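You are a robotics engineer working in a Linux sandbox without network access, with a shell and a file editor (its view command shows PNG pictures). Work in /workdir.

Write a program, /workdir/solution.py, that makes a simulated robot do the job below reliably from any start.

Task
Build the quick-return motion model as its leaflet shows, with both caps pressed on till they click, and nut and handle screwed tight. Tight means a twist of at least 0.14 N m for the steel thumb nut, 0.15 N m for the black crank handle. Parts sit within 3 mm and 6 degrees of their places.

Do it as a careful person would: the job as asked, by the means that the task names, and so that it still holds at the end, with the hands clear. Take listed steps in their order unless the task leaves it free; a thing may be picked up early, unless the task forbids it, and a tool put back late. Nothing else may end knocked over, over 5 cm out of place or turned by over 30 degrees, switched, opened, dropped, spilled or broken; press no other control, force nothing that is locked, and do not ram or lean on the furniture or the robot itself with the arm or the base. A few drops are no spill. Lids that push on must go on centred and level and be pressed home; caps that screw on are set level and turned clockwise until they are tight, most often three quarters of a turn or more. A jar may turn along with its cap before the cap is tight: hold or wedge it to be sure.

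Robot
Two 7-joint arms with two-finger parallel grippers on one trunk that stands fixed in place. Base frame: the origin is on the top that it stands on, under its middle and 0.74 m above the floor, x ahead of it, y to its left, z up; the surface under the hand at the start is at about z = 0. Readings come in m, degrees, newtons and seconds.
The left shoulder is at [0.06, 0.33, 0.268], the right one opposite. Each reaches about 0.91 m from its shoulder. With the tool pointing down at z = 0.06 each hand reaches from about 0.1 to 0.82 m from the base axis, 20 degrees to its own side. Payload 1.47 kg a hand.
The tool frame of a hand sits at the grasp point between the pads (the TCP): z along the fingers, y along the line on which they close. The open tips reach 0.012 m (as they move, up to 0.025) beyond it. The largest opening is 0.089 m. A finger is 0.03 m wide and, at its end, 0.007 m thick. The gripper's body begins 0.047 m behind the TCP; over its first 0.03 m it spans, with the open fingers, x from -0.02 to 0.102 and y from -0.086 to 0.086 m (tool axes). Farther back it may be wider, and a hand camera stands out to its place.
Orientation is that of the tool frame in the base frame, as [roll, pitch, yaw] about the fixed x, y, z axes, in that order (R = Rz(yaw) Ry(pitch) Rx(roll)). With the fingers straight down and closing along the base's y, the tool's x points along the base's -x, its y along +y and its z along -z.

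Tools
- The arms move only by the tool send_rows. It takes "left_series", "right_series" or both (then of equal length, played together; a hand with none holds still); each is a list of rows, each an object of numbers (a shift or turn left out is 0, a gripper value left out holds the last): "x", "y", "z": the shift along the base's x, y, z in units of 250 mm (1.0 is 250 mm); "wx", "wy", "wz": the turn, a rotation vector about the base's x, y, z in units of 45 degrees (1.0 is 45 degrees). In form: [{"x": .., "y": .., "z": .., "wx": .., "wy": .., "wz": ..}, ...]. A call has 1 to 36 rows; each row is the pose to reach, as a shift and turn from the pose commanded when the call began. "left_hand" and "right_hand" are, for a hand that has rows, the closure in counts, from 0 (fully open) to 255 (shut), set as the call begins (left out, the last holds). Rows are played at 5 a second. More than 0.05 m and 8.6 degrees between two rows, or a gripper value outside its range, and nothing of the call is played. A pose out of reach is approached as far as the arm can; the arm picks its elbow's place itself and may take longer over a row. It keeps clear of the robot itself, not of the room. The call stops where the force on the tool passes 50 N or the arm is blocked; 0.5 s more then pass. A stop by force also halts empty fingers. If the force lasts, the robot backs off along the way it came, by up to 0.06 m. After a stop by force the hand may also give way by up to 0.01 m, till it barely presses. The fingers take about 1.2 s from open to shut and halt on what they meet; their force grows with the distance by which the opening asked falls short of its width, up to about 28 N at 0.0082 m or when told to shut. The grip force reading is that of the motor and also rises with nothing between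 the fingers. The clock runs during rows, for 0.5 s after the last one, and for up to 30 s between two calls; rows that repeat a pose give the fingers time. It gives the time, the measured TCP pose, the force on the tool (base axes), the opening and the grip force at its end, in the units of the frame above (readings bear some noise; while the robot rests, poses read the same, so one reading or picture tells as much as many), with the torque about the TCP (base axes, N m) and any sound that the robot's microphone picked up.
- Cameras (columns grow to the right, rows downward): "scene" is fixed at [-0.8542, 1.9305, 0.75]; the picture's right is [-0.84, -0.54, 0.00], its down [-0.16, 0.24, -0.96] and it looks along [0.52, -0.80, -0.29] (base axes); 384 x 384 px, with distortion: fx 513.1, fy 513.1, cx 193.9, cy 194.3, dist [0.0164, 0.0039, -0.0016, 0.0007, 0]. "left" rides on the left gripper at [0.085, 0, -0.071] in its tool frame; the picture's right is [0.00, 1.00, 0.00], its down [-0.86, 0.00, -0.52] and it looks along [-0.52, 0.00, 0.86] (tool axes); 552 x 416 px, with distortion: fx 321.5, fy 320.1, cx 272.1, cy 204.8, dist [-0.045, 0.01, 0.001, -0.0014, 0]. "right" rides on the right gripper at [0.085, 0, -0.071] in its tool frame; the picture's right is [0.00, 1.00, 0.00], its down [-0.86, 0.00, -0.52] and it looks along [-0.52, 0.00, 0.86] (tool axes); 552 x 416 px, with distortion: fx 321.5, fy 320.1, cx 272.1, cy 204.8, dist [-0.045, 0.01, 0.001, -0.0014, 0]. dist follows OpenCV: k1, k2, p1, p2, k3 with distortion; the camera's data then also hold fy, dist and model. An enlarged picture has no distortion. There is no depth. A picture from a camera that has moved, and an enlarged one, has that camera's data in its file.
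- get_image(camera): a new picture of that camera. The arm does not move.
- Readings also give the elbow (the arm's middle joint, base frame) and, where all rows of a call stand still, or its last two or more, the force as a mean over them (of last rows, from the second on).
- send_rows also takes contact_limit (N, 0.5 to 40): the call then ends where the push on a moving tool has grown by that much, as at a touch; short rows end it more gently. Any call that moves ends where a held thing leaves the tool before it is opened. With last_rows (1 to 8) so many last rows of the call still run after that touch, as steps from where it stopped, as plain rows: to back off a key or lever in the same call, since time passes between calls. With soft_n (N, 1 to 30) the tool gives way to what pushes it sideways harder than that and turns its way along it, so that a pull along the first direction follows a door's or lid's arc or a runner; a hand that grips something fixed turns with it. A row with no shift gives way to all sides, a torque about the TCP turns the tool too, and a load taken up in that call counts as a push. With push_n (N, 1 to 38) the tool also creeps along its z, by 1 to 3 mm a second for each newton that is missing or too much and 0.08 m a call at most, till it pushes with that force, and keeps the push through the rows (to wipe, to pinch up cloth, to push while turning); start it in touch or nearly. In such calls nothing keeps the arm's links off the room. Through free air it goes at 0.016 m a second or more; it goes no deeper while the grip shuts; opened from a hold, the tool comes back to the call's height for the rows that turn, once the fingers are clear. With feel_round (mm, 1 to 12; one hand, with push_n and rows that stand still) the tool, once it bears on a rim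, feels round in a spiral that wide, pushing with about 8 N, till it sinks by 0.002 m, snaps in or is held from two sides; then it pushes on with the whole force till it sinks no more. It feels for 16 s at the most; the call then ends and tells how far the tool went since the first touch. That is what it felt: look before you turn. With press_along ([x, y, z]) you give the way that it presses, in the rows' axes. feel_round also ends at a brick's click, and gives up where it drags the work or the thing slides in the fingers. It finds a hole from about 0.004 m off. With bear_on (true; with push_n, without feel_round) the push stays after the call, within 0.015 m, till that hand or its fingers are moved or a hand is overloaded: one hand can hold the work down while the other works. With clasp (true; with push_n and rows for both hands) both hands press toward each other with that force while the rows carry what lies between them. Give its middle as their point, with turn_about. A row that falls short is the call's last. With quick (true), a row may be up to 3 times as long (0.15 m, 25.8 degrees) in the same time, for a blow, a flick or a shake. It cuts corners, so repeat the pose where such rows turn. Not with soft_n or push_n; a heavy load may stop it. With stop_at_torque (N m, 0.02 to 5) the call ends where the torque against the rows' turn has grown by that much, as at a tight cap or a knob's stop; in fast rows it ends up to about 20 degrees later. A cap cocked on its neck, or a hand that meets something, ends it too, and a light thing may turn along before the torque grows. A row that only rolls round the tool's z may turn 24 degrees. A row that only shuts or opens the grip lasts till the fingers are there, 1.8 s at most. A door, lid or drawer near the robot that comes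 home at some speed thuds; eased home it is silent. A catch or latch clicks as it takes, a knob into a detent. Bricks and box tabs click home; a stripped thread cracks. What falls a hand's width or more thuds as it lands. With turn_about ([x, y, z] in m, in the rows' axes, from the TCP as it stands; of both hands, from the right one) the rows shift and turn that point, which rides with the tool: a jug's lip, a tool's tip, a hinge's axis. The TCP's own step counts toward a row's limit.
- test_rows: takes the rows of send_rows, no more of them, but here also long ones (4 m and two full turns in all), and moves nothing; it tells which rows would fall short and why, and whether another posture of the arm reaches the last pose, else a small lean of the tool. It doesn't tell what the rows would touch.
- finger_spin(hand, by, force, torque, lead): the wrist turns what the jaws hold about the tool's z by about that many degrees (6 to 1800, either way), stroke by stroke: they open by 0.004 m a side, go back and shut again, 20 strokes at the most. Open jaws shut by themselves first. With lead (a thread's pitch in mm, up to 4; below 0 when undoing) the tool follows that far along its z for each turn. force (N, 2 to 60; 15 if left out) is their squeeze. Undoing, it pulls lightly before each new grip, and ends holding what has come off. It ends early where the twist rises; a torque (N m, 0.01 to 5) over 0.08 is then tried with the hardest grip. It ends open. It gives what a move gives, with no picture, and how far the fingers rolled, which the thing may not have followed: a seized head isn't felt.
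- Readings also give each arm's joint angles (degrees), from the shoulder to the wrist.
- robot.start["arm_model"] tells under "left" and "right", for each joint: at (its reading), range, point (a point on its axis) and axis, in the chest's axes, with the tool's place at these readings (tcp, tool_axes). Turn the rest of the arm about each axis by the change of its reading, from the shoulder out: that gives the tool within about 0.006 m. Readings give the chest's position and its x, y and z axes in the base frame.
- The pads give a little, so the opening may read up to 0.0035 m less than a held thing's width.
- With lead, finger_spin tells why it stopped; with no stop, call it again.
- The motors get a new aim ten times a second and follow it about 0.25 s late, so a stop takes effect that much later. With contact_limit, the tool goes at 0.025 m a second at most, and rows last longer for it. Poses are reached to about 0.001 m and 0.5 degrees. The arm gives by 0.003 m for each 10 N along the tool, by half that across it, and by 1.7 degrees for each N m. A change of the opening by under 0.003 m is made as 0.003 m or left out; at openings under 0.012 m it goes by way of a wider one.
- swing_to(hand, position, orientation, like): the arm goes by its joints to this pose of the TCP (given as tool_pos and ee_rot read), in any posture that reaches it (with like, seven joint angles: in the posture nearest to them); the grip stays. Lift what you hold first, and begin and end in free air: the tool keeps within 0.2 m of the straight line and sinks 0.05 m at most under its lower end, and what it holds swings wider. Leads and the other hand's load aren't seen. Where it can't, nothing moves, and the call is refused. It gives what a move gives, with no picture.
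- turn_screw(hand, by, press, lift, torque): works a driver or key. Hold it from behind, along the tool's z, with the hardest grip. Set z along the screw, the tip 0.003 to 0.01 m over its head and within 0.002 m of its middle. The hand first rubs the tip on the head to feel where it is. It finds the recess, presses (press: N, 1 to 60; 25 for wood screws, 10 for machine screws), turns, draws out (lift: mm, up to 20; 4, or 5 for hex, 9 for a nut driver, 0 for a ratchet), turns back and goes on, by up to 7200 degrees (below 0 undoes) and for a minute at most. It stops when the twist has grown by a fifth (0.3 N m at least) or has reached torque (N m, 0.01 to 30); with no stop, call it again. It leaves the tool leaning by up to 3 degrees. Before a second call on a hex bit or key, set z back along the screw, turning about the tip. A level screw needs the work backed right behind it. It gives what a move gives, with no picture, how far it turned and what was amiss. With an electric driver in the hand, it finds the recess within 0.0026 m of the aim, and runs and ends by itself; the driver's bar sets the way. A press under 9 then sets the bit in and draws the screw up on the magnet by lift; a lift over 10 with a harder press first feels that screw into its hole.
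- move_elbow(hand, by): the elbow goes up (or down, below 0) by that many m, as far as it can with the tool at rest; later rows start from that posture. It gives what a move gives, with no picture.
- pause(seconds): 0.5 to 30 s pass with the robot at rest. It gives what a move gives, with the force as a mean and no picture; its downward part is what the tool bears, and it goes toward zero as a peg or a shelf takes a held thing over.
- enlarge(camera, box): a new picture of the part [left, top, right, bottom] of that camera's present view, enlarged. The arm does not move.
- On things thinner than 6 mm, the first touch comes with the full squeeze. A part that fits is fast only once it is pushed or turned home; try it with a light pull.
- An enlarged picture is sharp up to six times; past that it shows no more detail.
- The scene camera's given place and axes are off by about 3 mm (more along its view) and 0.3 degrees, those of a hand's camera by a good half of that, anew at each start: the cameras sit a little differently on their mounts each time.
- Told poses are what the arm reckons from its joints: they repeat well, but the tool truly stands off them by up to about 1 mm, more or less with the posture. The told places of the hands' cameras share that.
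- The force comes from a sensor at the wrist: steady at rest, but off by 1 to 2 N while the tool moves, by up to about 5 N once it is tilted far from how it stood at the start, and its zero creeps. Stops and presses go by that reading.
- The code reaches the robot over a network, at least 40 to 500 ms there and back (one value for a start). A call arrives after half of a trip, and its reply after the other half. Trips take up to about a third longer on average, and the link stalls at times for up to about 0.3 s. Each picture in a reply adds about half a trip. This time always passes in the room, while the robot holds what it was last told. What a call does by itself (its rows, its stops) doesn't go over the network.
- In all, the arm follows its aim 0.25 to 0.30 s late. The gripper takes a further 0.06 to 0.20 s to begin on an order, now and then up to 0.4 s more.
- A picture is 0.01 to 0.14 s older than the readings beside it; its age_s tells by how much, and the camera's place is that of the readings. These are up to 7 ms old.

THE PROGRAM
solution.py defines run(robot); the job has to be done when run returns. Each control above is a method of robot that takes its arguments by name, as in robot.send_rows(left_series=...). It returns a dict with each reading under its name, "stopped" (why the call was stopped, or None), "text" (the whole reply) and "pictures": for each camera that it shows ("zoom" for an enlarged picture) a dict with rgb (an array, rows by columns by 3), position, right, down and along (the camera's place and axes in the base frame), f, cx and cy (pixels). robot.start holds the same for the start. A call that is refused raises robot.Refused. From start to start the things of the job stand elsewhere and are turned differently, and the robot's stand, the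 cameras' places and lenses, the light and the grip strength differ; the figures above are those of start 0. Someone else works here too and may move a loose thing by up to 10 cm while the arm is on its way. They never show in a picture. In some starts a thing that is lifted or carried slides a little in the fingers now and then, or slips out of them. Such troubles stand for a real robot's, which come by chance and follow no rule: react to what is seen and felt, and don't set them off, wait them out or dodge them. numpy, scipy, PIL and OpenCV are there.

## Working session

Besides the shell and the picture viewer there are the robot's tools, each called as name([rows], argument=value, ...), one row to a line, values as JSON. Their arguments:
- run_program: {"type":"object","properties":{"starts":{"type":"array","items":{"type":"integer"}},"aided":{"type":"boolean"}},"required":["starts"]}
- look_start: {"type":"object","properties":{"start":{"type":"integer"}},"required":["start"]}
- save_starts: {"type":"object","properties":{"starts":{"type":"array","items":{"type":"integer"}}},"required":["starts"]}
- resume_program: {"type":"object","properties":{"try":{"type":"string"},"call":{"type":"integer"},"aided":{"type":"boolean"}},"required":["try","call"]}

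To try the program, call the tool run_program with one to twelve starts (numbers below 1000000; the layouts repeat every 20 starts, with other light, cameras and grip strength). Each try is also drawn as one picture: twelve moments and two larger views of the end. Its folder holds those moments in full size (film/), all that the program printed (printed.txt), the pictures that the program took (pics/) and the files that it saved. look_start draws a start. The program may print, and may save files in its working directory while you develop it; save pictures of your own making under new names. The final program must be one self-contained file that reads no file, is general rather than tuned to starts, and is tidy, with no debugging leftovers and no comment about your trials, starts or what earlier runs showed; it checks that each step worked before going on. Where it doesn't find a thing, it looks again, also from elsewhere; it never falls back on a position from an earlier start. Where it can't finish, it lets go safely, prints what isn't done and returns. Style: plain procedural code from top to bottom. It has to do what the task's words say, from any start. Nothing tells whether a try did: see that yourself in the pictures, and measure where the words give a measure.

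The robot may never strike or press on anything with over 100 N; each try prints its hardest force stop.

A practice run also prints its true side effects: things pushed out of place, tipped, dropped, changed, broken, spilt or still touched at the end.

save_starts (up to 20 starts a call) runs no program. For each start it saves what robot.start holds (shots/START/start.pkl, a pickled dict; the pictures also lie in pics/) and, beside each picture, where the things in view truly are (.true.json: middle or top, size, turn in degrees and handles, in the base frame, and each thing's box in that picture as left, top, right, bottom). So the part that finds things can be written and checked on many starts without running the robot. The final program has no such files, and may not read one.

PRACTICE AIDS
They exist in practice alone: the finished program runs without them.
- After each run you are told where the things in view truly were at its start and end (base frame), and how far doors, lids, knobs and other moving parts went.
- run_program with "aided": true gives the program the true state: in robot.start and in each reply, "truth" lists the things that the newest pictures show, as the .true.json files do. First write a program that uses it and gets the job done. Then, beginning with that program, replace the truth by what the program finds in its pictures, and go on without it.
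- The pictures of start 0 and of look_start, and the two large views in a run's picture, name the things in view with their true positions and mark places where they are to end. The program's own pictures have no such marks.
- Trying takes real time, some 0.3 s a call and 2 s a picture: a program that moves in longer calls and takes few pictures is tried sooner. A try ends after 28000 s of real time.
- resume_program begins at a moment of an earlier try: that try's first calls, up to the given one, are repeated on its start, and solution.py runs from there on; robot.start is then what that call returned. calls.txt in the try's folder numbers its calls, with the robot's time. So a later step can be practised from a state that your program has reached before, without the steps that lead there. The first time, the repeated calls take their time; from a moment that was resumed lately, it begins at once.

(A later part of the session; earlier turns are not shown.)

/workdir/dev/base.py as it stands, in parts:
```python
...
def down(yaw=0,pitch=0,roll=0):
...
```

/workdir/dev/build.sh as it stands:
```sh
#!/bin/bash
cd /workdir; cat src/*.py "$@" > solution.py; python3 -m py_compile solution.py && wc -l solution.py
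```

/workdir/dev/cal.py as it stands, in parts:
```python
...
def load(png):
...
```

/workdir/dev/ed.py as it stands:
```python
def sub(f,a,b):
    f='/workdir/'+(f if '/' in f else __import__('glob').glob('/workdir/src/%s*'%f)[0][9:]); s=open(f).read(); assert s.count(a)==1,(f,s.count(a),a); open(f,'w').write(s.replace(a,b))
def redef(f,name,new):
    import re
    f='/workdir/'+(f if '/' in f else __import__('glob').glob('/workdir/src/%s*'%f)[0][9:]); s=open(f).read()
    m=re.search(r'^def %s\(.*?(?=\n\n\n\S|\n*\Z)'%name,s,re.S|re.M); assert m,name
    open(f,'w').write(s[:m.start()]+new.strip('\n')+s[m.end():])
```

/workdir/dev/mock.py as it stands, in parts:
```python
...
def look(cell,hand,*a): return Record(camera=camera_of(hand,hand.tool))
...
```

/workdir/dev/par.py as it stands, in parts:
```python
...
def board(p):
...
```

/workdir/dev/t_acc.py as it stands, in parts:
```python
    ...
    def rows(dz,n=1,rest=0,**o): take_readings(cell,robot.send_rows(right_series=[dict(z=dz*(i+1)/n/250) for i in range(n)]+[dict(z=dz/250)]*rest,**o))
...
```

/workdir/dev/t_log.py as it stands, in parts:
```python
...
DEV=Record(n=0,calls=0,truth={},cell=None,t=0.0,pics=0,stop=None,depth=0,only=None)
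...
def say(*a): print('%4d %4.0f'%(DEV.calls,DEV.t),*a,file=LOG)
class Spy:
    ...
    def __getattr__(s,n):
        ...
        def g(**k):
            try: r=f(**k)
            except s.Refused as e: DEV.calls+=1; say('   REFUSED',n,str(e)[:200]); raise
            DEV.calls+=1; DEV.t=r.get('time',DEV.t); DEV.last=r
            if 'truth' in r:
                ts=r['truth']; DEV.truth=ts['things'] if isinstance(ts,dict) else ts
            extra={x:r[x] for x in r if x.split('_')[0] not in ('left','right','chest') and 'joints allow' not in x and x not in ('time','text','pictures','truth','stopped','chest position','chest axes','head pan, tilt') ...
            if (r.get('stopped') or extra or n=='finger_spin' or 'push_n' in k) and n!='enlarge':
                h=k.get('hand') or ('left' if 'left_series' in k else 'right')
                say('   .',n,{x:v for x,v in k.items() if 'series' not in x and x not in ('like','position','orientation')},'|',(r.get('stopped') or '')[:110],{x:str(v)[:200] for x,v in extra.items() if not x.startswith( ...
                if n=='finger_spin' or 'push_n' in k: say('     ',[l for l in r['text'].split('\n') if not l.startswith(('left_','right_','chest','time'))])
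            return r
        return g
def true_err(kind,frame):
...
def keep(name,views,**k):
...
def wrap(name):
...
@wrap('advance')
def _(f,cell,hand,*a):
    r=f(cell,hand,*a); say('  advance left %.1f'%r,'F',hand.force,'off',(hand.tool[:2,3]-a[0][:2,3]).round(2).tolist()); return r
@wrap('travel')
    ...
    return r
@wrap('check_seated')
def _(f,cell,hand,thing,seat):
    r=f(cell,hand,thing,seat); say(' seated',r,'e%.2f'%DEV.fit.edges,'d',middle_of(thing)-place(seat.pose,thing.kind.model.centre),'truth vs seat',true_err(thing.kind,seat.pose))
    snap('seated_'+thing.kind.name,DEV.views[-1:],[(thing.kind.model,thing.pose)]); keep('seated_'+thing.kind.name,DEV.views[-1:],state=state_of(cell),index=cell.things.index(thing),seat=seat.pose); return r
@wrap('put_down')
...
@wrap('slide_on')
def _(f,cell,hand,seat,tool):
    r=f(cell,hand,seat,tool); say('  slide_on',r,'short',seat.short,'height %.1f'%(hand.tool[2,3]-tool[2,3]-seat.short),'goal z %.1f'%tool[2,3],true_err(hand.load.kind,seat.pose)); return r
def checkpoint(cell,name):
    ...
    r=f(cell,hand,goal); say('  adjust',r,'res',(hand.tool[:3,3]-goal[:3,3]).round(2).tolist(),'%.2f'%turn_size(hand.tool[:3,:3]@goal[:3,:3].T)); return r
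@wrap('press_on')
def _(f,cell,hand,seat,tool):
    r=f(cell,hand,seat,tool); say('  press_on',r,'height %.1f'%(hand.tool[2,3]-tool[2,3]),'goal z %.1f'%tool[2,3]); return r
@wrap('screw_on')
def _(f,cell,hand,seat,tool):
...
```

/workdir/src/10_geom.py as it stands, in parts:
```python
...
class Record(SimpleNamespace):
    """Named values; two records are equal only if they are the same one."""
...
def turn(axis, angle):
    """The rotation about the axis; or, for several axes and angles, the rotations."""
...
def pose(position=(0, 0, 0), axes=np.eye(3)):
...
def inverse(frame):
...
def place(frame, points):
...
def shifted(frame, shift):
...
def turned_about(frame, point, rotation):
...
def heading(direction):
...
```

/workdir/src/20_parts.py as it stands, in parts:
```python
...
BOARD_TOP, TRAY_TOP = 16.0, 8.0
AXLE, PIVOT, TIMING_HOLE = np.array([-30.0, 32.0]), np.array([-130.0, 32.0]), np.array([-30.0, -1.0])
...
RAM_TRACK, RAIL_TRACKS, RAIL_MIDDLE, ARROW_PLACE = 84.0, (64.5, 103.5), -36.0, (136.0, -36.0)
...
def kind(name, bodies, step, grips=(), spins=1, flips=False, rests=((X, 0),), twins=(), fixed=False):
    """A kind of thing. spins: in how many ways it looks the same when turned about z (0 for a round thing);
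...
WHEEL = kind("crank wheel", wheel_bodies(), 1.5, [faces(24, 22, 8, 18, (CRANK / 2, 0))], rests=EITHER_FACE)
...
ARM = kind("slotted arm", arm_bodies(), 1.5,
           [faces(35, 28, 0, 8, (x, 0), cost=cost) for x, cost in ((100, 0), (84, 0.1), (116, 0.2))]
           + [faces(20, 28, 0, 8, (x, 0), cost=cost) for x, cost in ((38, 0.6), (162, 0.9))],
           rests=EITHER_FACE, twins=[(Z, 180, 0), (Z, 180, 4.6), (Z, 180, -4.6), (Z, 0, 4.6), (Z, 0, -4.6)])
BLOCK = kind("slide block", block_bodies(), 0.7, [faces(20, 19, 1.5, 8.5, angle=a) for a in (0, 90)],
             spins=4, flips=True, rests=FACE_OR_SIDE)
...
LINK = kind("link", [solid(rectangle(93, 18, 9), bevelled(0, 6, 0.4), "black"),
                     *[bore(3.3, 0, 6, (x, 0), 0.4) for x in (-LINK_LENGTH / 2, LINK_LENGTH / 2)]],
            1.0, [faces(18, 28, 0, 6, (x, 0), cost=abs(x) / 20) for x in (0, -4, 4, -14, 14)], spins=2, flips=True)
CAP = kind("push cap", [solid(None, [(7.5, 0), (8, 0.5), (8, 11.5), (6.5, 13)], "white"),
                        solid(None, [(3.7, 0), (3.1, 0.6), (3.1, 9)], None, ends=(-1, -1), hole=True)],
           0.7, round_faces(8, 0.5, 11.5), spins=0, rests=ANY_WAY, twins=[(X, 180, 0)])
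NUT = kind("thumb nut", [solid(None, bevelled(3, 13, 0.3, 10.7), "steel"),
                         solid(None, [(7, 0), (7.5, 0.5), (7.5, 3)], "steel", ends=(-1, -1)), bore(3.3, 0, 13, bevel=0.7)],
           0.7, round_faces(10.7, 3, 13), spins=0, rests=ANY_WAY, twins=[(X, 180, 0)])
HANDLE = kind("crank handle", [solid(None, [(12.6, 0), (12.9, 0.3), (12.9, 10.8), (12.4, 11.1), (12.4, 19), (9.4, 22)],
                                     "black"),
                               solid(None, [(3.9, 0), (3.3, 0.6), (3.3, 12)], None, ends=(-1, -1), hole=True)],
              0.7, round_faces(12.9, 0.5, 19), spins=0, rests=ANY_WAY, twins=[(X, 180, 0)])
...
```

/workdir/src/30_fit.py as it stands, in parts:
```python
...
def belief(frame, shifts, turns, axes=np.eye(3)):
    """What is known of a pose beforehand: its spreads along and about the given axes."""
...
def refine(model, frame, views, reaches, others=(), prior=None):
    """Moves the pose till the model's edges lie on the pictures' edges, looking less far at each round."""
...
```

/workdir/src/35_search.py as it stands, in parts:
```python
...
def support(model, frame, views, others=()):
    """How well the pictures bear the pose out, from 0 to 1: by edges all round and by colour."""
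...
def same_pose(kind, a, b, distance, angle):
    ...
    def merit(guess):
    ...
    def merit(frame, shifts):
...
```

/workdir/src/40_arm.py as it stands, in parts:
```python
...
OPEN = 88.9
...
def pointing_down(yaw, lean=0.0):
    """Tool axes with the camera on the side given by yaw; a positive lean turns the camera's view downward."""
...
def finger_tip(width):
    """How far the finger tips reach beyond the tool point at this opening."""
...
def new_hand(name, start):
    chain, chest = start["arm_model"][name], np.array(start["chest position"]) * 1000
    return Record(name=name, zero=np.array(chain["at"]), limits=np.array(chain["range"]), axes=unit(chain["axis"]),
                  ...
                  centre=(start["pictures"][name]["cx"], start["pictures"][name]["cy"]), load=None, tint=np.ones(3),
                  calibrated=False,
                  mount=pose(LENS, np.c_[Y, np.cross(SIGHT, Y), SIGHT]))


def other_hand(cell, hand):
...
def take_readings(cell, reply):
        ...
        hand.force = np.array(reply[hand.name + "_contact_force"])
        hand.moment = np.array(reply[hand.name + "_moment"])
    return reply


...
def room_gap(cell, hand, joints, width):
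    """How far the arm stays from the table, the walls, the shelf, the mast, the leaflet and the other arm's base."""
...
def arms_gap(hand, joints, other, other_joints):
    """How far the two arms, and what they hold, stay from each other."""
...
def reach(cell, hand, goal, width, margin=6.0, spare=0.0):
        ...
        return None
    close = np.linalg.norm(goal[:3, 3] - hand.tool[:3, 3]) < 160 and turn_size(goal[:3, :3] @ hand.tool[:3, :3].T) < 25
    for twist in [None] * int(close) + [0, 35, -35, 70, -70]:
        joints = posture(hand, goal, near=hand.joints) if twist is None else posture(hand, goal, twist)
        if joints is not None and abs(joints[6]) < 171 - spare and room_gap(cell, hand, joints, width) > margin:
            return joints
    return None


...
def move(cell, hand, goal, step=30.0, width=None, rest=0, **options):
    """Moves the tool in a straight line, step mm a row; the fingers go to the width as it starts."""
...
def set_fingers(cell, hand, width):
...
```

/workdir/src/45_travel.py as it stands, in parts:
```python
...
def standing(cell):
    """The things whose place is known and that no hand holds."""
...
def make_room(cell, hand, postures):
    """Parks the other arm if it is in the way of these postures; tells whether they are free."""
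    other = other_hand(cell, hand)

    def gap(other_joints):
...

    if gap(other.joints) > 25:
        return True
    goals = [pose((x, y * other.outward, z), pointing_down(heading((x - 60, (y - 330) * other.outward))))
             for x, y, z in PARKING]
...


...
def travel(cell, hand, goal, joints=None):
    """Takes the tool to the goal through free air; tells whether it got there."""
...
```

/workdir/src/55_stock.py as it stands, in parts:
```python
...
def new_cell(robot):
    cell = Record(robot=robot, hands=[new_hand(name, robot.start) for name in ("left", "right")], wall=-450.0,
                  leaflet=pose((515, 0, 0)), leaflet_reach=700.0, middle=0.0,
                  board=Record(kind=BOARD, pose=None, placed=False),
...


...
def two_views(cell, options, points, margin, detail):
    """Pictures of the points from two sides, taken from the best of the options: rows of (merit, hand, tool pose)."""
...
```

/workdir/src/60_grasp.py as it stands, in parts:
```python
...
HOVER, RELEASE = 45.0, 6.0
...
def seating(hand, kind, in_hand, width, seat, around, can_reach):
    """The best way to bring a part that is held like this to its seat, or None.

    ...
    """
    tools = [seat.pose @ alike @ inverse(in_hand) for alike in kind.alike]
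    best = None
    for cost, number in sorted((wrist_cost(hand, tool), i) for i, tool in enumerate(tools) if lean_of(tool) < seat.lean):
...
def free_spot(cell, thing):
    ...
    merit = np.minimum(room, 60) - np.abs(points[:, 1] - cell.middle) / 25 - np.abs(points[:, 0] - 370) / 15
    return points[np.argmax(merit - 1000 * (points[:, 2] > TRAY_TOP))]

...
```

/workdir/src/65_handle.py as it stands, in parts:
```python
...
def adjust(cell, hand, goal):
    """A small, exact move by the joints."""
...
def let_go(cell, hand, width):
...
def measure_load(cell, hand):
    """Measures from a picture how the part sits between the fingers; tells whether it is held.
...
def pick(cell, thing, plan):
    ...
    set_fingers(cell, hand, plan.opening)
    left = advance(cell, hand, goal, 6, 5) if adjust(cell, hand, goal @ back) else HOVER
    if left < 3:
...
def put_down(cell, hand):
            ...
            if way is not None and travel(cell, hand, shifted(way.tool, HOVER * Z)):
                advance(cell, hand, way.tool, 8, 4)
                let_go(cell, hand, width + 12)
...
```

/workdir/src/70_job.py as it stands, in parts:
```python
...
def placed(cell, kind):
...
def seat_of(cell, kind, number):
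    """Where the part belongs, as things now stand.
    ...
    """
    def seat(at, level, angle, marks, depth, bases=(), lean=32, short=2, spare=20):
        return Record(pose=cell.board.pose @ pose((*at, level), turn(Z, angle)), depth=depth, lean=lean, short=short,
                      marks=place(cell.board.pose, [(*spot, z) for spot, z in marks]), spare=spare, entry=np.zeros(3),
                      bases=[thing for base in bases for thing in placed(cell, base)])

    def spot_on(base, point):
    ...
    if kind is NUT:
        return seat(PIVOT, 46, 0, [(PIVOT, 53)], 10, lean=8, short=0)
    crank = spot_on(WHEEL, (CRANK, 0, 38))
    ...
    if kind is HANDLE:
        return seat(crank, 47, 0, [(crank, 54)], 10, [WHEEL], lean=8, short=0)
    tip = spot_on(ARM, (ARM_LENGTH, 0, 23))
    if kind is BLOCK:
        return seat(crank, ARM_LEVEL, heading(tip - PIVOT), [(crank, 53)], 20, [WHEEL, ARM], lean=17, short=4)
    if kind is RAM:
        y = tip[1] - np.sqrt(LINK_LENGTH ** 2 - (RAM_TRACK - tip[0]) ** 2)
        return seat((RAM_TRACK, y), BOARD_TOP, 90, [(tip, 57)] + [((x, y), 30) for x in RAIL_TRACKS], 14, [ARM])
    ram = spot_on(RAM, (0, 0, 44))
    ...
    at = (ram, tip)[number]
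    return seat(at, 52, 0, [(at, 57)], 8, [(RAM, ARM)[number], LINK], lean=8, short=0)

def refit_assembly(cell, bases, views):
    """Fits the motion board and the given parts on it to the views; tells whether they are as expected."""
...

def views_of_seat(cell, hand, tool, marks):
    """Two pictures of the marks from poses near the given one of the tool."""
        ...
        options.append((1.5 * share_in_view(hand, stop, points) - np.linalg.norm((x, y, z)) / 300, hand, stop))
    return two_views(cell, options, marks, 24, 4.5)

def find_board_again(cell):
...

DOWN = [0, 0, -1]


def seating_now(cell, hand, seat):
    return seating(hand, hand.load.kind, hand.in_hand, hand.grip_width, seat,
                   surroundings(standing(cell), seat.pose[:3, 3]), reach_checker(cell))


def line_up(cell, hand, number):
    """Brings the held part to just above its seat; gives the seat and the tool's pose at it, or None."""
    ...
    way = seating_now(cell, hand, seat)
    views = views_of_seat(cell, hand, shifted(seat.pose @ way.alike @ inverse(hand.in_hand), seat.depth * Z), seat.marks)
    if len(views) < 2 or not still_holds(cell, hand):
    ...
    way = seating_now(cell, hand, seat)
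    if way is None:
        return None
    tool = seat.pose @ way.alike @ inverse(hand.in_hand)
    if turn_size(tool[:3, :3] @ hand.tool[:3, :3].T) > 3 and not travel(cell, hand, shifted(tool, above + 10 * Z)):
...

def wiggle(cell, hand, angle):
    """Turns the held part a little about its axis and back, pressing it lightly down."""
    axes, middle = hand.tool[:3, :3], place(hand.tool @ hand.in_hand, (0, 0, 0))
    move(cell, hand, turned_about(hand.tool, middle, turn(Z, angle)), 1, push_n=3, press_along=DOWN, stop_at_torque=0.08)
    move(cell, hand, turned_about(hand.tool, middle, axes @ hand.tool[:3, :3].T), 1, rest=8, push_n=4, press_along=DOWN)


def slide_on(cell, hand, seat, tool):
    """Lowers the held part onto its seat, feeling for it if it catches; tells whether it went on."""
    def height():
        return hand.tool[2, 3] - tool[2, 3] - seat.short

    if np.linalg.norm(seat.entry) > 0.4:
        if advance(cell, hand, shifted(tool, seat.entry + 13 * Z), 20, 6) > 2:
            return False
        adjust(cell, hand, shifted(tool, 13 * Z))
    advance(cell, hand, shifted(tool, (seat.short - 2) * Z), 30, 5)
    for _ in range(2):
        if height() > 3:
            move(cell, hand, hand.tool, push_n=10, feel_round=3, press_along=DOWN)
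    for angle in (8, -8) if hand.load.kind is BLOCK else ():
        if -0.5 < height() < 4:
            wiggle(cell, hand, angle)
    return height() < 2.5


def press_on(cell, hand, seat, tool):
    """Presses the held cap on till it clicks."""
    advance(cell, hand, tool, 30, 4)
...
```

```bash
cd /workdir && cat runs/023*/log.txt | cut -c1-250
```

```text
[[-175.0, 175.0], [-116.0, 118.0], [-175.0, 175.0], [-3.0, 181.0], [-175.0, 175.0], [-95.0, 178.0], [-175.0, 175.0]]
--- travel [-0.12  0.06 -0.2 ] [ 0.27  0.09 -0.12]
adjust  [-0.22 -0.44  0.  ] [ 0.27  0.09 -0.02]
pause   [-0.12 -0.24  0.1 ] [ 0.27  0.09 -0.02]
again   [-0.12 -0.24  0.1 ] [ 0.27  0.09 -0.02]
correct [-0.12 -0.24  0.1 ] [ 0.27  0.09 -0.02]
rows    [ 0.08 -0.04 -0.4 ] [ 0.27  0.09 -0.02]
rows    [ 0.28  0.16 -0.6 ] [ 0.27  0.09 -0.02]
rows    [ 0.28  0.06 -0.2 ] [ 0.27  0.09 -0.02]
rows    [ 0.28  0.16 -0.4 ] [ 0.27  0.09 -0.02]
pause   [ 0.38  0.26 -0.2 ] [ 0.27  0.09 -0.02]
x+0.3   [ 0.38  0.26 -0.2 ] [ 0.27  0.09 -0.02]
x+0.3   [ 0.38  0.26 -0.2 ] [ 0.27  0.09 -0.02]
--- travel [-0.04 -0.65  0.3 ] [ 0.2   0.01 -0.13]
adjust  [ 0.06  0.15 -0.2 ] [ 0.2   0.11 -0.13]
pause   [ 0.16  0.15 -0.1 ] [ 0.2   0.01 -0.13]
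again   [ 0.06  0.15 -0.2 ] [ 0.2   0.01 -0.13]
correct [ 0.06  0.15 -0.2 ] [ 0.2   0.01 -0.13]
rows    [-0.24 -0.35  0.2 ] [ 0.2   0.11 -0.13]
rows    [ 0.26  0.05 -0.1 ] [ 0.2   0.11 -0.13]
rows    [-0.24 -0.55  0.3 ] [ 0.2   0.11 -0.13]
rows    [ 0.36 -0.45  0.3 ] [ 0.2   0.11 -0.13]
pause   [ 0.36 -0.45  0.4 ] [ 0.2   0.01 -0.13]
x+0.3   [ 0.36 -0.45  0.4 ] [ 0.2   0.01 -0.13]
x+0.3   [ 0.36 -0.45  0.4 ] [ 0.2   0.01 -0.13]
--- travel [0.28 0.54 0.4 ] [ 0.32 -0.02  0.04]
adjust  [ 0.28  0.14 -0.5 ] [ 0.29  0.08 -0.06]
pause   [ 0.28 -0.16 -0.5 ] [ 0.29  0.08 -0.06]
again   [ 0.28 -0.16 -0.5 ] [ 0.29  0.08 -0.06]
correct [ 0.38 -0.06  0.7 ] [ 0.29  0.08 -0.06]
rows    [-0.32  0.04  0.1 ] [ 0.29  0.08 -0.06]
rows    [-0.22  0.34  0.  ] [ 0.29  0.08 -0.06]
rows    [-0.52  0.34  0.5 ] [ 0.29  0.08 -0.06]
rows    [-0.52 -0.26  0.3 ] [ 0.29  0.08 -0.06]
pause   [-0.52 -0.26  0.4 ] [ 0.29  0.08 -0.06]
x+0.3   [-0.52 -0.26  0.4 ] [ 0.29  0.08 -0.06]
x+0.3   [0.78 0.24 0.4 ] [ 0.29  0.08 -0.06]
--- travel [ 0.89 -0.95  0.3 ] [ 0.12 -0.07 -0.01]
adjust  [-0.21 -0.25  0.3 ] [ 0.14 -0.17 -0.01]
pause   [-0.11 -0.25  0.3 ] [ 0.12 -0.07 -0.01]
again   [-0.11 -0.25  0.2 ] [ 0.12 -0.07 -0.01]
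correct [0.59 0.35 0.2 ] [ 0.12 -0.07 -0.01]
rows    [ 0.39  0.15 -0.1 ] [ 0.12 -0.07 -0.01]
rows    [ 0.19  0.25 -0.1 ] [ 0.12 -0.07 -0.01]
rows    [0.29 0.05 0.1 ] [ 0.12 -0.07 -0.01]
rows    [ 0.29  0.25 -0.3 ] [ 0.12 -0.07 -0.01]
pause   [ 0.39  0.35 -0.2 ] [ 0.12 -0.07 -0.01]
x+0.3   [ 0.39  0.35 -0.2 ] [ 0.12 -0.07 -0.01]
x+0.3   [ 0.39  0.35 -0.2 ] [ 0.12 -0.07 -0.01]
--- travel [-0.37  0.07  0.8 ] [ 0.1  -0.02 -0.02]
adjust  [-0.07  0.37 -0.3 ] [-0.    0.    0.08]
pause   [-0.17  0.37 -0.1 ] [ 0.1  -0.02  0.08]
again   [-0.17  0.47 -0.1 ] [ 0.1  -0.02  0.08]
correct [ 0.63  0.07 -0.3 ] [ 0.1  -0.02  0.08]
rows    [ 0.13 -0.83  0.4 ] [-0.    0.    0.08]
rows    [ 0.33 -0.63 -0.1 ] [-0.    0.    0.08]
rows    [ 0.73 -0.43  0.7 ] [-0.    0.    0.08]
rows    [ 0.73 -0.13  0.2 ] [-0.    0.    0.08]
pause   [ 0.73 -0.03  0.4 ] [ 0.1  -0.02  0.08]
x+0.3   [ 0.73 -0.03  0.4 ] [ 0.1  -0.02  0.08]
x+0.3   [ 0.73 -0.03  0.4 ] [ 0.1  -0.02  0.08]
75 0 240 [ 35. -31.   0. 174.   0.  38.  -0.] gap 70 swing ok every row is in reach
no ik 225
no ik 210
no ik 195
no ik 180
no ik 165
no ik 150
no ik 135
75 90 240 [ 35. -31.   0. 174.   0.  38. -90.] gap 70 swing ok every row is in reach
no ik 225
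no ik 210
no ik 195
no ik 180
no ik 165
no ik 150
no ik 135
75 -90 240 [ 35. -31.   0. 173.   0.  38.  90.] gap 71 swing ok every row is in reach
no ik 225
no ik 210
no ik 195
no ik 180
no ik 165
no ik 150
no ik 135
```

```bash
cd /workdir && awk '$1>=214 && $1<=225 || $1>=301 && $1<=312' runs/022_start16/log.txt | grep -v "joints allow" | sed 's/stopped in row \([0-9]*\) ([a-z ]*): the force[^{]*/STOP\1 /' | cut -c1-330; awk '$1>=178 && $1<=184' runs/022_start16/log.txt | grep -v "joints allow" | sed 's/stopped in row \([0-9]*\) ([a-z ]*): the force[^{]*/STOP\1 /' | cut -c1-330; python3 dev/show.py 022_start16 0214_seat 0301_seat
```

```text
 214  323   seat True board e0.54 d[-0.5  1.1  0.3] cpu 0.1
 217  325   load e0.65 d [-0.06, -0.01, 0.06] [-0. -0.  0.] err [ 0.2 -0.   0.8] tilt 0/0 cpu 0.2
 218  327   adjust True res [-0.32, 0.03, 0.07] 0.23
 219  330    . send_rows {'contact_limit': 5} | STOP8 {} z 55.9 F [0.6, -0.8, 0.6] M [-0.08, -0.06, -0.06] w 12.0 yaw 5.3
 219  330   advance left 13.8 F [ 0.6 -0.8  0.6] off [0.58, -0.27]
 220  338    . send_rows {'push_n': 10, 'feel_round': 3, 'press_along': [0, 0, -1]} | stopped in row 1 (right hand): it sank and bears again, or is held from two sides; the commanded pose is now t {'the right tool went since the first touch': '[0.0008, -0.0014, -0.0004]'} z 44.1 F [0.4, -0.2, 0.3] M [-0.06, -0.03, -0.02] w 12.0 
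 220  338   slide_on True short 0 height -0.0 goal z 44.1 err [-0.4  2.1  0.1] tilt 0/0
 225  343  seated True e0.55 d [ 0.5 -1.2 -0. ] truth vs seat err [-0.4  2.1  0.1] tilt 0/0
 225  343 STEP guide rail 1
 301  433   seat True board e0.65 d[ 1.8 -1.3  0.2] cpu 0.1
 304  435   load e0.64 d [-0.07, -0.0, 0.03] [-0. -0.  0.] err [ 0.3  0.9 -0. ] tilt 0/0 cpu 0.2
 305  437   adjust True res [-0.38, -0.27, -0.28] 0.15
 306  440    . send_rows {'contact_limit': 5} | STOP8 {} z 55.8 F [-0.2, 0.1, -0.4] M [-0.04, -0.03, -0.01] w 12.0 yaw 5.2
 306  440   advance left 13.0 F [-0.2  0.1 -0.4] off [0.02, -0.07]
 307  458    . send_rows {'push_n': 10, 'feel_round': 3, 'press_along': [0, 0, -1]} |  {'the right tool went since the first touch': '[-0.0014, -0.0027, -0.0019]'} z 42.9 F [-5.8, 11.3, 5.8] M [0.16, 0.19, -0.54] w 12.5 yaw 6.2
 307  458   slide_on True short 0 height -1.9 goal z 44.8 err [1.7 3.  0.3] tilt 0/0
 312  463  seated False e0.51 d [-1.5 -2.4 -2. ] truth vs seat err [1.7 3.  0.3] tilt 0/0
 178  264   seat True board e0.56 d[ 0.1 -0.3 -0. ] wheel e0.72 d[-0.2 -0.5  0.2] d arm e0.64 d[-0.2 -0.8  0.2] cpu 0.2
 180  266   load e0.82 d [-0.03, -0.0, 0.06] [-0.   0.1 -0. ] err [-0.1 -0.4 -0.3] tilt 0/0 cpu 0.2
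 181  268   adjust True res [0.87, -0.05, -0.28] 0.37
 182  274    . send_rows {'contact_limit': 5} | STOP24 {} z 73.9 F [0.6, 0.0, 0.7] M [0.03, 0.04, 0.01] w 20.0 yaw 16.9
 182  274   advance left 5.2 F [0.6 0.  0.7] off [1.17, 0.05]
 183  281    . send_rows {'push_n': 10, 'feel_round': 3, 'press_along': [0, 0, -1]} | stopped in row 1 (left hand): it sank and bears again, or is held from two sides; the commanded pose is now th {'the left tool went since the first touch': '[-0.0001, -0.0009, -0.0061]'} z 67.8 F [0.0, 0.3, 1.1] M [0.04, 0.01, 0.03] w 20.0 yaw 
 183  281   slide_on True short 3 height -3.0 goal z 67.8 err [-1.3  0.3 -0.3] tilt 0/1
2 (1822, 1300, 3)
```

View /workdir/v/a.png

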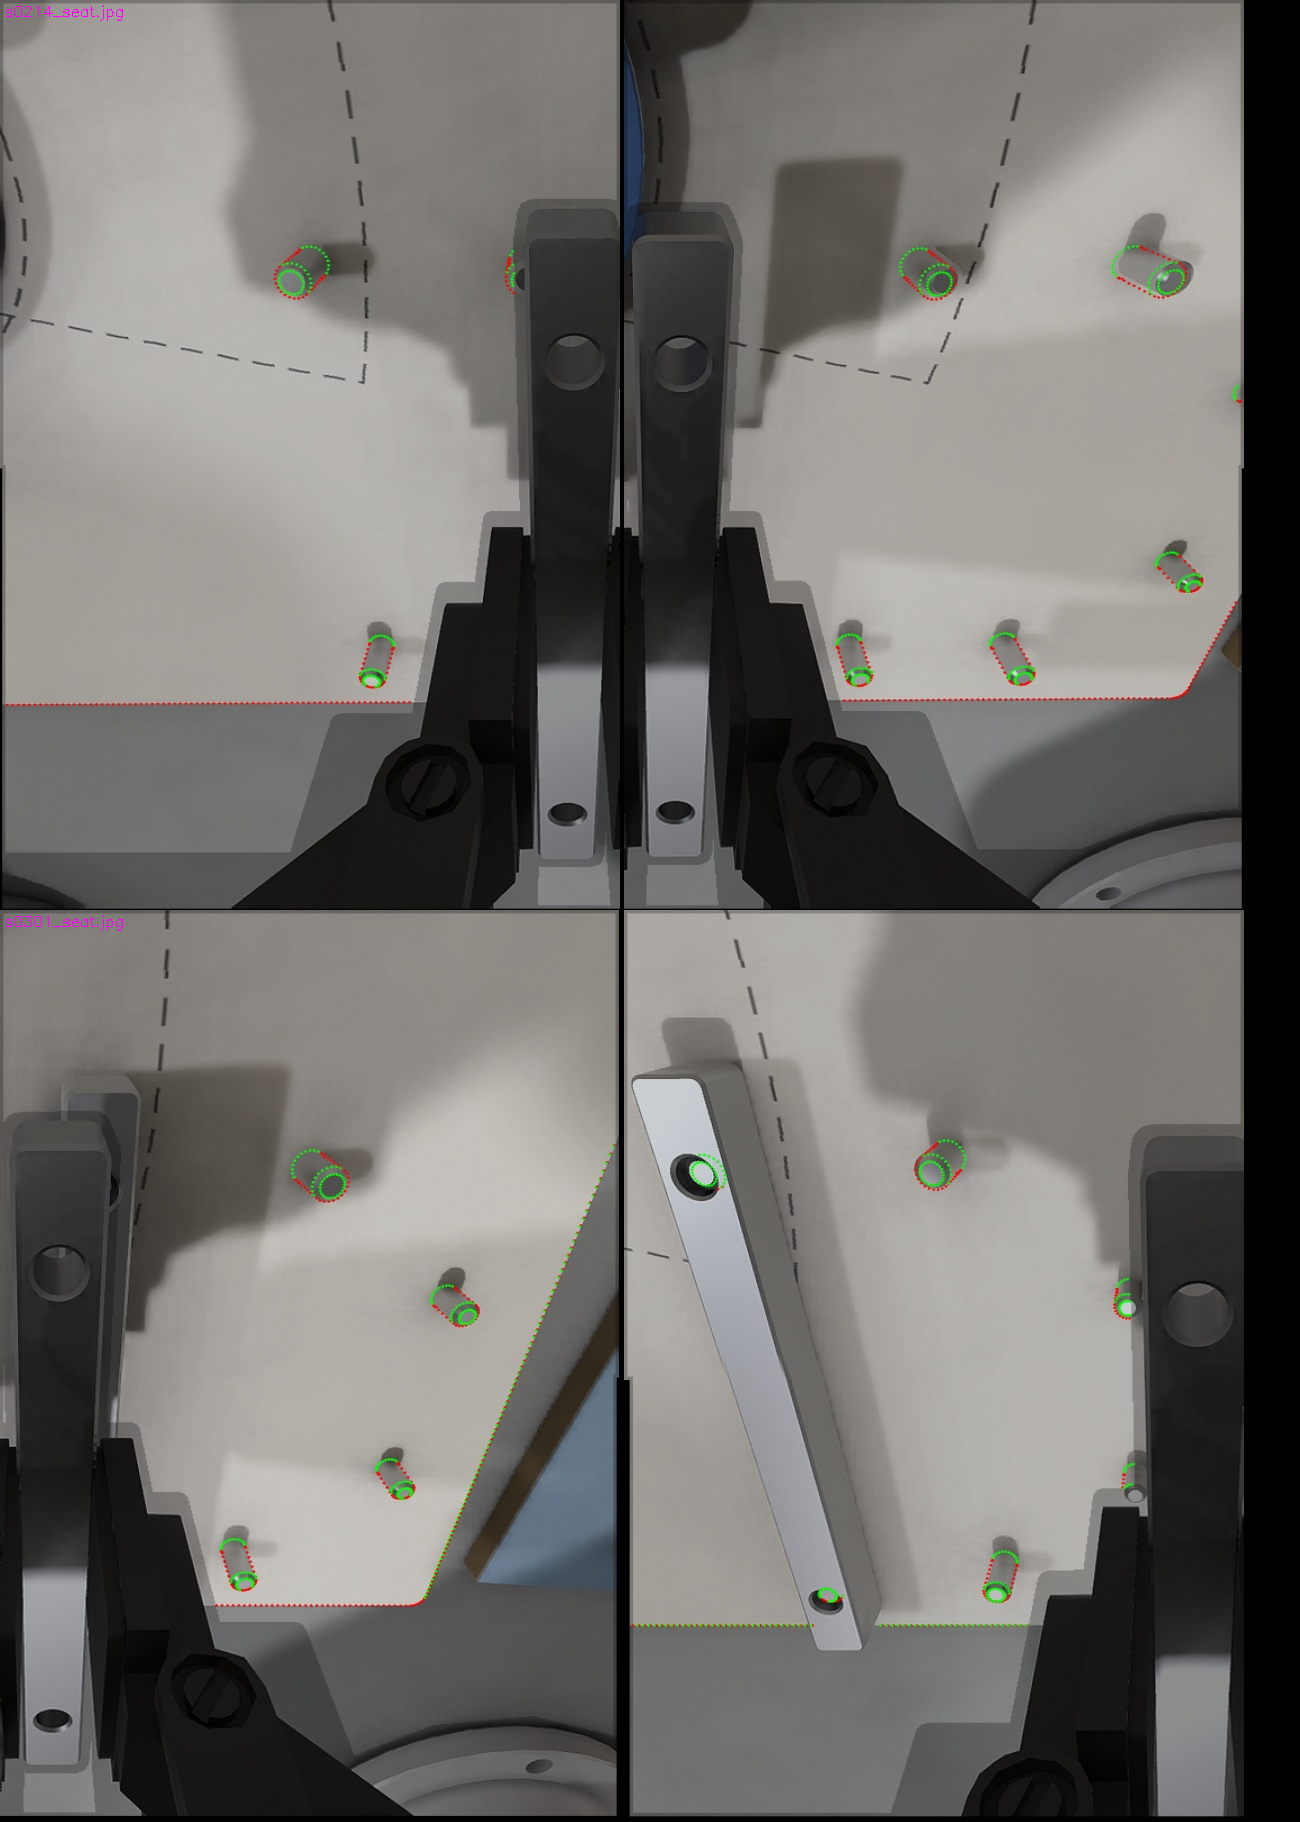

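```bash
cd /workdir && cat > /tmp/e.py <<'EOF'
exec(open('/workdir/dev/ed.py').read())
sub('40','''                  calibrated=False,
''','''                  calibrated=False, bearing=False,
''')
sub('40','''        hand.moment = np.array(reply[hand.name + "_moment"])
''','''        hand.moment = np.array(reply[hand.name + "_moment"])
    cell.heard += str(reply.get("heard", ""))
''')
sub('40','''    close = np.linalg''','''    other = other_hand(cell, hand)
    close = np.linalg''')
sub('40','''        if joints is not None and abs(joints[6]) < 171 - spare and room_gap(cell, hand, joints, width) > margin:
''','''        if joints is not None and abs(joints[6]) < 171 - spare and room_gap(cell, hand, joints, width) > margin \\
                and not (other.bearing and arms_gap(hand, joints, other, other.joints) < 28):
''')
sub('45','''    if gap(other.joints) > 25:
        return True
''','''    if other.bearing or gap(other.joints) > 25:
        return gap(other.joints) > 12
''')
sub('55','''leaflet_reach=700.0, middle=0.0,''','''leaflet_reach=700.0, middle=0.0, heard="",''')
sub('60','''    tools = [seat.pose @ alike @ inverse(in_hand) for alike in kind.alike]
''','''    if seat.steadied and hand.name != "right":
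        return None
    tools = [seat.pose @ alike @ inverse(in_hand) for alike in kind.alike]
''')
sub('60','''    return points[np.argmax(merit - 1000 * (points[:, 2] > TRAY_TOP))]''',
'''    spans = np.array([np.linalg.norm((points - hand.points[0])[:, :2], axis=1) for hand in cell.hands])
    return points[np.argmax(merit - 1000 * ((points[:, 2] > TRAY_TOP) | (spans.max(0) > 720) | (spans.min(0) < 250)))]''')
redef('65','advance','''
def advance(cell, hand, goal, way, slow, force):
    """Goes along the way till level with the goal, the last slow mm gently, or till the force is met.

    It tells how much is left.
    """
    def left():
        return (goal[:3, 3] - hand.tool[:3, 3]) @ way

    if left() < slow + 3 or not move(cell, hand, shifted(hand.tool, (left() - slow) * way), 4, contact_limit=force)["stopped"]:
        move(cell, hand, shifted(hand.tool, left() * way), 1, contact_limit=force)
    return left()


def press(cell, hand, force, rows, **options):
    """Pushes straight down with the force for so many rows."""
    return move(cell, hand, hand.tool, rest=rows - 1, push_n=force, press_along=[0, 0, -1], **options)
''')
sub('65','advance(cell, hand, goal, 6, 5)','advance(cell, hand, goal, goal[:3, 2], 6, 5)')
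sub('65','advance(cell, hand, way.tool, 8, 4)','advance(cell, hand, way.tool, -Z, 8, 4)')
sub('70','''spare=spare, entry=np.zeros(3),
''','''spare=spare, entry=np.zeros(3),
                      steadied=kind in (LINK, CAP),
''')
sub('70','lean=17, short=4)','lean=17, short=5)')
sub('70','for x in RAIL_TRACKS], 14, [ARM])','for x in RAIL_TRACKS], 14, [ARM], short=6)')
sub('70','''DOWN = [0, 0, -1]


def seating_now(cell, hand, seat):
    return seating(hand, hand.load.kind, hand.in_hand, hand.grip_width, seat,
''','''def seating_now(cell, hand, seat):
    """The way to seat the part as it is held, with more leeway than when the grasp was chosen."""
    seat = Record(**{**vars(seat), "short": seat.short + 2, "lean": seat.lean + 6})
    return seating(hand, hand.load.kind, hand.in_hand, hand.grip_width, seat,
''')
sub('70','''    views = views_of_seat(cell, hand, shifted(seat.pose @ way''','''    if way is None:
        return None
    views = views_of_seat(cell, hand, shifted(seat.pose @ way''')
redef('70','wiggle','''
def wiggle(cell, hand, angle):
    """Turns the held part a little about its axis and back, pressing it lightly down."""
    axes, middle = hand.tool[:3, :3], place(hand.tool @ hand.in_hand, (0, 0, 0))
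    move(cell, hand, turned_about(hand.tool, middle, turn(Z, angle)), 1, push_n=3, press_along=[0, 0, -1],
         stop_at_torque=0.08)
    move(cell, hand, turned_about(hand.tool, middle, axes @ hand.tool[:3, :3].T), 1, rest=8, push_n=4,
         press_along=[0, 0, -1])
''')
redef('70','slide_on','''
def slide_on(cell, hand, seat, tool):
    """Lowers the held part onto its seat, feeling for it if it catches; tells whether it went on."""
    def height():
        return hand.tool[2, 3] - tool[2, 3] - seat.short - seat.proud

    if np.linalg.norm(seat.entry) > 0.4:
        if advance(cell, hand, shifted(tool, seat.entry + 13 * Z), -Z, 20, 6) > 2:
            return False
        adjust(cell, hand, shifted(tool, 13 * Z))
    advance(cell, hand, shifted(tool, (seat.short - 2) * Z), -Z, 30, 5)
    for _ in range(2):
        if height() > 2:
            press(cell, hand, 10, 10)
        if height() > 3:
            press(cell, hand, 10, 1, feel_round=3)
    for angle in (8, -8) if hand.load.kind is BLOCK else ():
        if -0.5 < height() < 4:
            wiggle(cell, hand, angle)
    return height() < 2.5
''')
sub('70','short=2, spare=20):','short=2, spare=20, proud=0):')
sub('70','steadied=kind in (LINK, CAP),','steadied=kind in (LINK, CAP), proud=proud,')
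sub('70','[(PIVOT, 53)], 10, lean=8, short=0)','[(PIVOT, 53)], 10, lean=8, short=0, proud=7)')
sub('70','[WHEEL], lean=8, short=0)','[WHEEL], lean=8, short=0, proud=7)')
sub('70','LINK], lean=8, short=0)','LINK], lean=17, short=0, proud=2)')
redef('70','press_on','''
def steady_arm(cell, hand):
    """Bears down on the slotted arm beside its pivot, so that it can't tip when its far end is pressed."""
    arm = placed(cell, ARM)[0]

    def tool(angle, height):
        return pose(place(arm.pose, (24, 0, 8 + finger_tip(0) + height)), pointing_down(heading(arm.pose[:3, 0]) + angle))

    angle = next((angle for angle in (90, 180, -90) if travel(cell, hand, tool(angle, HOVER))), None)
    if angle is None:
        return False
    if not refit_assembly(cell, [], [look(cell, hand, place(cell.board.pose, [(*PIVOT, 40)]), 50, 3.5)]):
        find_board_again(cell)
        return False
    set_fingers(cell, hand, 0)
    if not adjust(cell, hand, tool(angle, 30)):
        return False
    hand.bearing = True
    advance(cell, hand, tool(angle, -2), -Z, 14, 8)
    press(cell, hand, 35, 12, bear_on=True)
    return abs(hand.tool[2, 3] - tool(angle, 0)[2, 3]) < 3


def lift_off(cell, hand):
    """Raises the hand clear of the model and opens it."""
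    hand.bearing = False
    move(cell, hand, shifted(hand.tool, 25 * Z), 5)
    move(cell, hand, shifted(hand.tool, 45 * Z), 15, width=OPEN, rest=2)


def press_on(cell, hand, seat):
    """Presses on the top of a cap with the finger tips till it clicks; tells whether it did."""
    top = pose(place(seat.pose, (0, 0, 13)) + finger_tip(0) * Z, pointing_down(heading(hand.tool[:3, 0])))
    move(cell, hand, shifted(hand.tool, 28 * Z), 5)
    set_fingers(cell, hand, 0)
    if adjust(cell, hand, shifted(top, 10 * Z)):
        advance(cell, hand, shifted(top, -2 * Z), -Z, 14, 4)
        for force in (8, 12, 16, 20, 25, 30, 36):
            if "snap" not in cell.heard:
                press(cell, hand, force, 8)
    return "snap" in cell.heard
''')
redef('70','screw_on','''
def screw_on(cell, hand):
    """Turns the held nut or handle down till it is tight."""
    for _ in range(3):
        reply = take_readings(cell, cell.robot.finger_spin(hand=hand.name, by=1800, force=25, torque=0.25, lead=1))
        if reply["stopped"]:
            return True
    return False
''')
redef('70','check_seated','''
def true_pose(cell, thing, frame, views):
    """The pose of a part on the model that the views bear out best, from the given one upward, and its merit."""
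    model = thing.kind.model
    others = [(other.kind.model, other.pose) for other in standing(cell) if other.placed and other is not thing]
    guesses = [shifted(frame, rise * Z) for rise in (0, 4, 8, 13)]
    if model.radius > 30:
        guesses += [turned_about(frame, place(frame, (end, *model.centre[1:])), turn(frame[:3, 1], side * 450 / model.radius))
                    for end, side in zip(model.bounds[:, 0], (-0.5, 0.5))]
    fits = [refine(model, guess, views, (2, 1, 0.5, 0.3), others, belief(guess, (2, 2, 2), (2, 2, 3))) for guess in guesses]
    merits = [support(model, fit, views, others).edges - 0.03 * (number > 0) for number, fit in enumerate(fits)]
    return fits[np.argmax(merits)], max(merits)


def check_seated(cell, hand, thing, seat):
    """Looks whether the part sits on its seat, and notes where it is."""
    model, thing.placed = thing.kind.model, False
    views = views_of_seat(cell, hand, shifted(hand.tool, -45 * Z), place(seat.pose, thing.kind.cloud[::len(thing.kind.cloud) // 9]), 8)
    if len(views) == 2:
        others = [(other.kind.model, other.pose) for other in standing(cell) if other.placed]
        thing.pose, merit = true_pose(cell, thing, seat.pose, views)
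        thing.placed = merit > 0.3 and same_pose(thing.kind, thing.pose, seat.pose, 2.8, 5 if thing.kind.spins else 10)
    if thing.placed:
        thing.pose = refine(model, seat.pose, views, (2, 1, 0.5, 0.3), others, belief(seat.pose, (1.5, 1.5, 0.1), (0.1, 0.1, 2)))
    return thing.placed
''')
sub('70','def views_of_seat(cell, hand, tool, marks):','def views_of_seat(cell, hand, tool, marks, margin):')
sub('70','two_views(cell, options, marks, 24, 4.5)','two_views(cell, options, marks, margin, 4.5)')
sub('70','seat.depth * Z), seat.marks)','seat.depth * Z), seat.marks, 24)')
redef('70','install','''
def attach(cell, hand, number):
    """Fits the held part; tells whether it sits as it should."""
    thing, aim = hand.load, line_up(cell, hand, number)
    if aim is None:
        return False
    seat, tool = aim
    cell.heard = ""
    if not slide_on(cell, hand, seat, tool):
        move(cell, hand, shifted(hand.tool, (seat.depth + 20) * Z), 4)
        measure_load(cell, hand)
        return False
    fast = thing.kind not in (NUT, HANDLE) or screw_on(cell, hand)
    let_go(cell, hand, hand.grip_width + RELEASE)
    fast = press_on(cell, hand, seat) if thing.kind is CAP else fast
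    lift_off(cell, hand)
    return check_seated(cell, hand, thing, seat) and fast


def install(cell, hand, number):
    """Fits the held part, with the other hand steadying the slotted arm where that is needed."""
    helper = other_hand(cell, hand)
    ready = not seat_of(cell, hand.load.kind, number).steadied or steady_arm(cell, helper)
    fitted_well = ready and attach(cell, hand, number)
    if helper.bearing:
        lift_off(cell, helper)
    return fitted_well
''')
sub('dev/t_log.py','''def _(f,cell,hand,seat,tool):
    r=f(cell,hand,seat,tool); say('  press_on',r,'height %.1f'%(hand.tool[2,3]-tool[2,3]),'goal z %.1f'%tool[2,3]); return r''','''def _(f,cell,hand,seat):
    r=f(cell,hand,seat); say('  press_on',r,'height %.1f'%(hand.tool[2,3]-finger_tip(0)-seat.pose[2,3]-13)); return r
@wrap('steady_arm')
def _(f,cell,hand):
    r=f(cell,hand); say('  steady',r,'height %.1f'%(hand.tool[2,3]-finger_tip(0)-placed(cell,ARM)[0].pose[2,3]-8),hand.force); return r
@wrap('true_pose')
def _(f,cell,thing,frame,views):
    r=f(cell,thing,frame,views); say('  true_pose e%.2f'%r[1],'d',place(r[0],thing.kind.model.centre)-place(frame,thing.kind.model.centre),Rotation.from_matrix(r[0][:3,:3]@frame[:3,:3].T).as_rotvec(degrees=True),true_err(thing.kind,r[0]),'arm',[t.get('tilt') for t in DEV.truth if 'slotted' in t['name']]); return r''')
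sub('dev/t_log.py','''def _(f,cell,hand,seat,tool):
    r=f(cell,hand,seat,tool); say('  screw_on',r,'height %.1f'%(hand.tool[2,3]-tool[2,3]),'goal z %.1f'%tool[2,3]); return r''','''def _(f,cell,hand,*a):
    z=hand.tool[2,3]; r=f(cell,hand,*a); say('  screw_on',r,'sank %.1f'%(z-hand.tool[2,3])); return r''')
sub('dev/t_log.py','''DEV.views[-1:],[(thing.kind.model,thing.pose)]); keep('seated_'+thing.kind.name,DEV.views[-1:]''','''DEV.views,[(thing.kind.model,thing.pose)]); keep('seated_'+thing.kind.name,DEV.views''')
sub('dev/t_log.py',"(r.get('stopped') or '')[:110]","(r.get('stopped') or '').replace('the force on the tool changed by as much as was asked','TOUCH').split('; the commanded')[0].replace('stopped in ','')[:160]")
sub('dev/t_log.py',"if n=='finger_spin' or 'push_n' in k: say('     ',[l for l in r['text'].split('\\n') if not l.startswith(('left_','right_','chest','time'))])","if n=='finger_spin': say('     ',[l for l in r['text'].split('\\n') if not l.startswith(('left_','right_','chest','time','head'))])")
sub('dev/t_log.py',"if x not in ('like','position','orientation')}" if False else "('like','position','orientation')","('like','position','orientation','press_along')")
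EOF
python3 /tmp/e.py && ls runs/022_start9/c*.pkl runs/022_start15/c*.pkl | tr '\n' ' '; echo "DEV.resume='/workdir/runs/022_start9/c0311.pkl'" > dev/conf.py; dev/build.sh dev/t_log.py
```

```text
runs/022_start15/c0064.pkl runs/022_start15/c0118.pkl runs/022_start15/c0148.pkl runs/022_start15/c0186.pkl runs/022_start15/c0236.pkl runs/022_start15/c0272.pkl runs/022_start15/c0306.pkl runs/022_start15/c0334.pkl runs/022_start15/c0364.pkl runs/022_start9/c0064.pkl runs/022_start9/c0096.pkl runs/022_start9/c0126.pkl runs/022_start9/c0165.pkl runs/022_start9/c0215.pkl runs/022_start9/c0249.pkl runs/022_start9/c0283.pkl runs/022_start9/c0311.pkl runs/022_start9/c0337.pkl 2235 solution.py
```

resume_program(try="022_start9", call=311, aided=true)

```text
start 9: the program ran to its end; ended at 1179 s after 268 calls; force stops 0; side effects: none; picture: runs/024_start9/film.png
truly, at the start (base frame, m): motion board middle [0.311, -0.19, 0.028], turned -90.0 degrees; blue crank wheel middle [0.191, 0.096, 0.027], turned 121.0 degrees; orange timing pin middle [0.404, 0.033, 0.026], turned 38.0 degrees; yellow slotted arm middle [0.38, 0.188, 0.02], turned -71.0 degrees; brass slide block middle [0.406, -0.004, 0.013], turned -75.0 degrees; guide rail middle [0.387, -0.641, 0.014], turned 162.0 degrees; guide rail middle [0.356, -0.401, 0.015], turned 63.0 degrees; green ram middle [0.298, -0.629, 0.03], turned 136.0 degrees; black link middle [0.271, -0.583, 0.021], turned 0.0 degrees; curved red arrow middle [0.408, -0.507, 0.014], turned 39.0 degrees; double red arrow middle [0.497, -0.588, 0.014], turned 13.0 degrees; white push cap middle [0.497, 0.054, 0.015], turned -131.0 degrees; white push cap middle [0.475, 0.206, 0.015], turned 60.0 degrees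; steel thumb nut middle [0.383, 0.069, 0.015], turned 15.0 degrees; black crank handle middle [0.515, 0.151, 0.019], turned 178.0 degrees; parts board middle [0.356, 0.125, 0.014], turned -90.0 degrees
truly, at the end (base frame, m): motion board middle [0.312, -0.191, 0.028], turned -90.0 degrees; blue crank wheel middle [0.344, -0.161, 0.038], turned -92.0 degrees; orange timing pin middle [0.311, -0.161, 0.026], turned 8.0 degrees; yellow slotted arm middle [0.366, -0.161, 0.048], turned -78.0 degrees; brass slide block middle [0.366, -0.162, 0.042], turned -168.0 degrees; guide rail middle [0.276, -0.294, 0.023], turned -90.0 degrees; guide rail middle [0.275, -0.255, 0.023], turned 90.0 degrees; green ram middle [0.315, -0.275, 0.038], turned -91.0 degrees; black link middle [0.351, -0.268, 0.048], turned 11.0 degrees; curved red arrow middle [0.287, -0.158, 0.022], turned -90.0 degrees; double red arrow middle [0.276, -0.327, 0.022], turned 90.0 degrees; white push cap middle [0.315, -0.275, 0.058], turned -160.0 degrees; white push cap middle [0.388, -0.261, 0.058], turned 30.0 degrees; steel thumb nut middle [0.344, -0.061, 0.051], turned -144.0 degrees; black crank handle middle [0.366, -0.162, 0.058], turned 120.0 degrees; motion model leaflet middle [0.628, -0.201, 0.133], turned -90.0 degrees
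```

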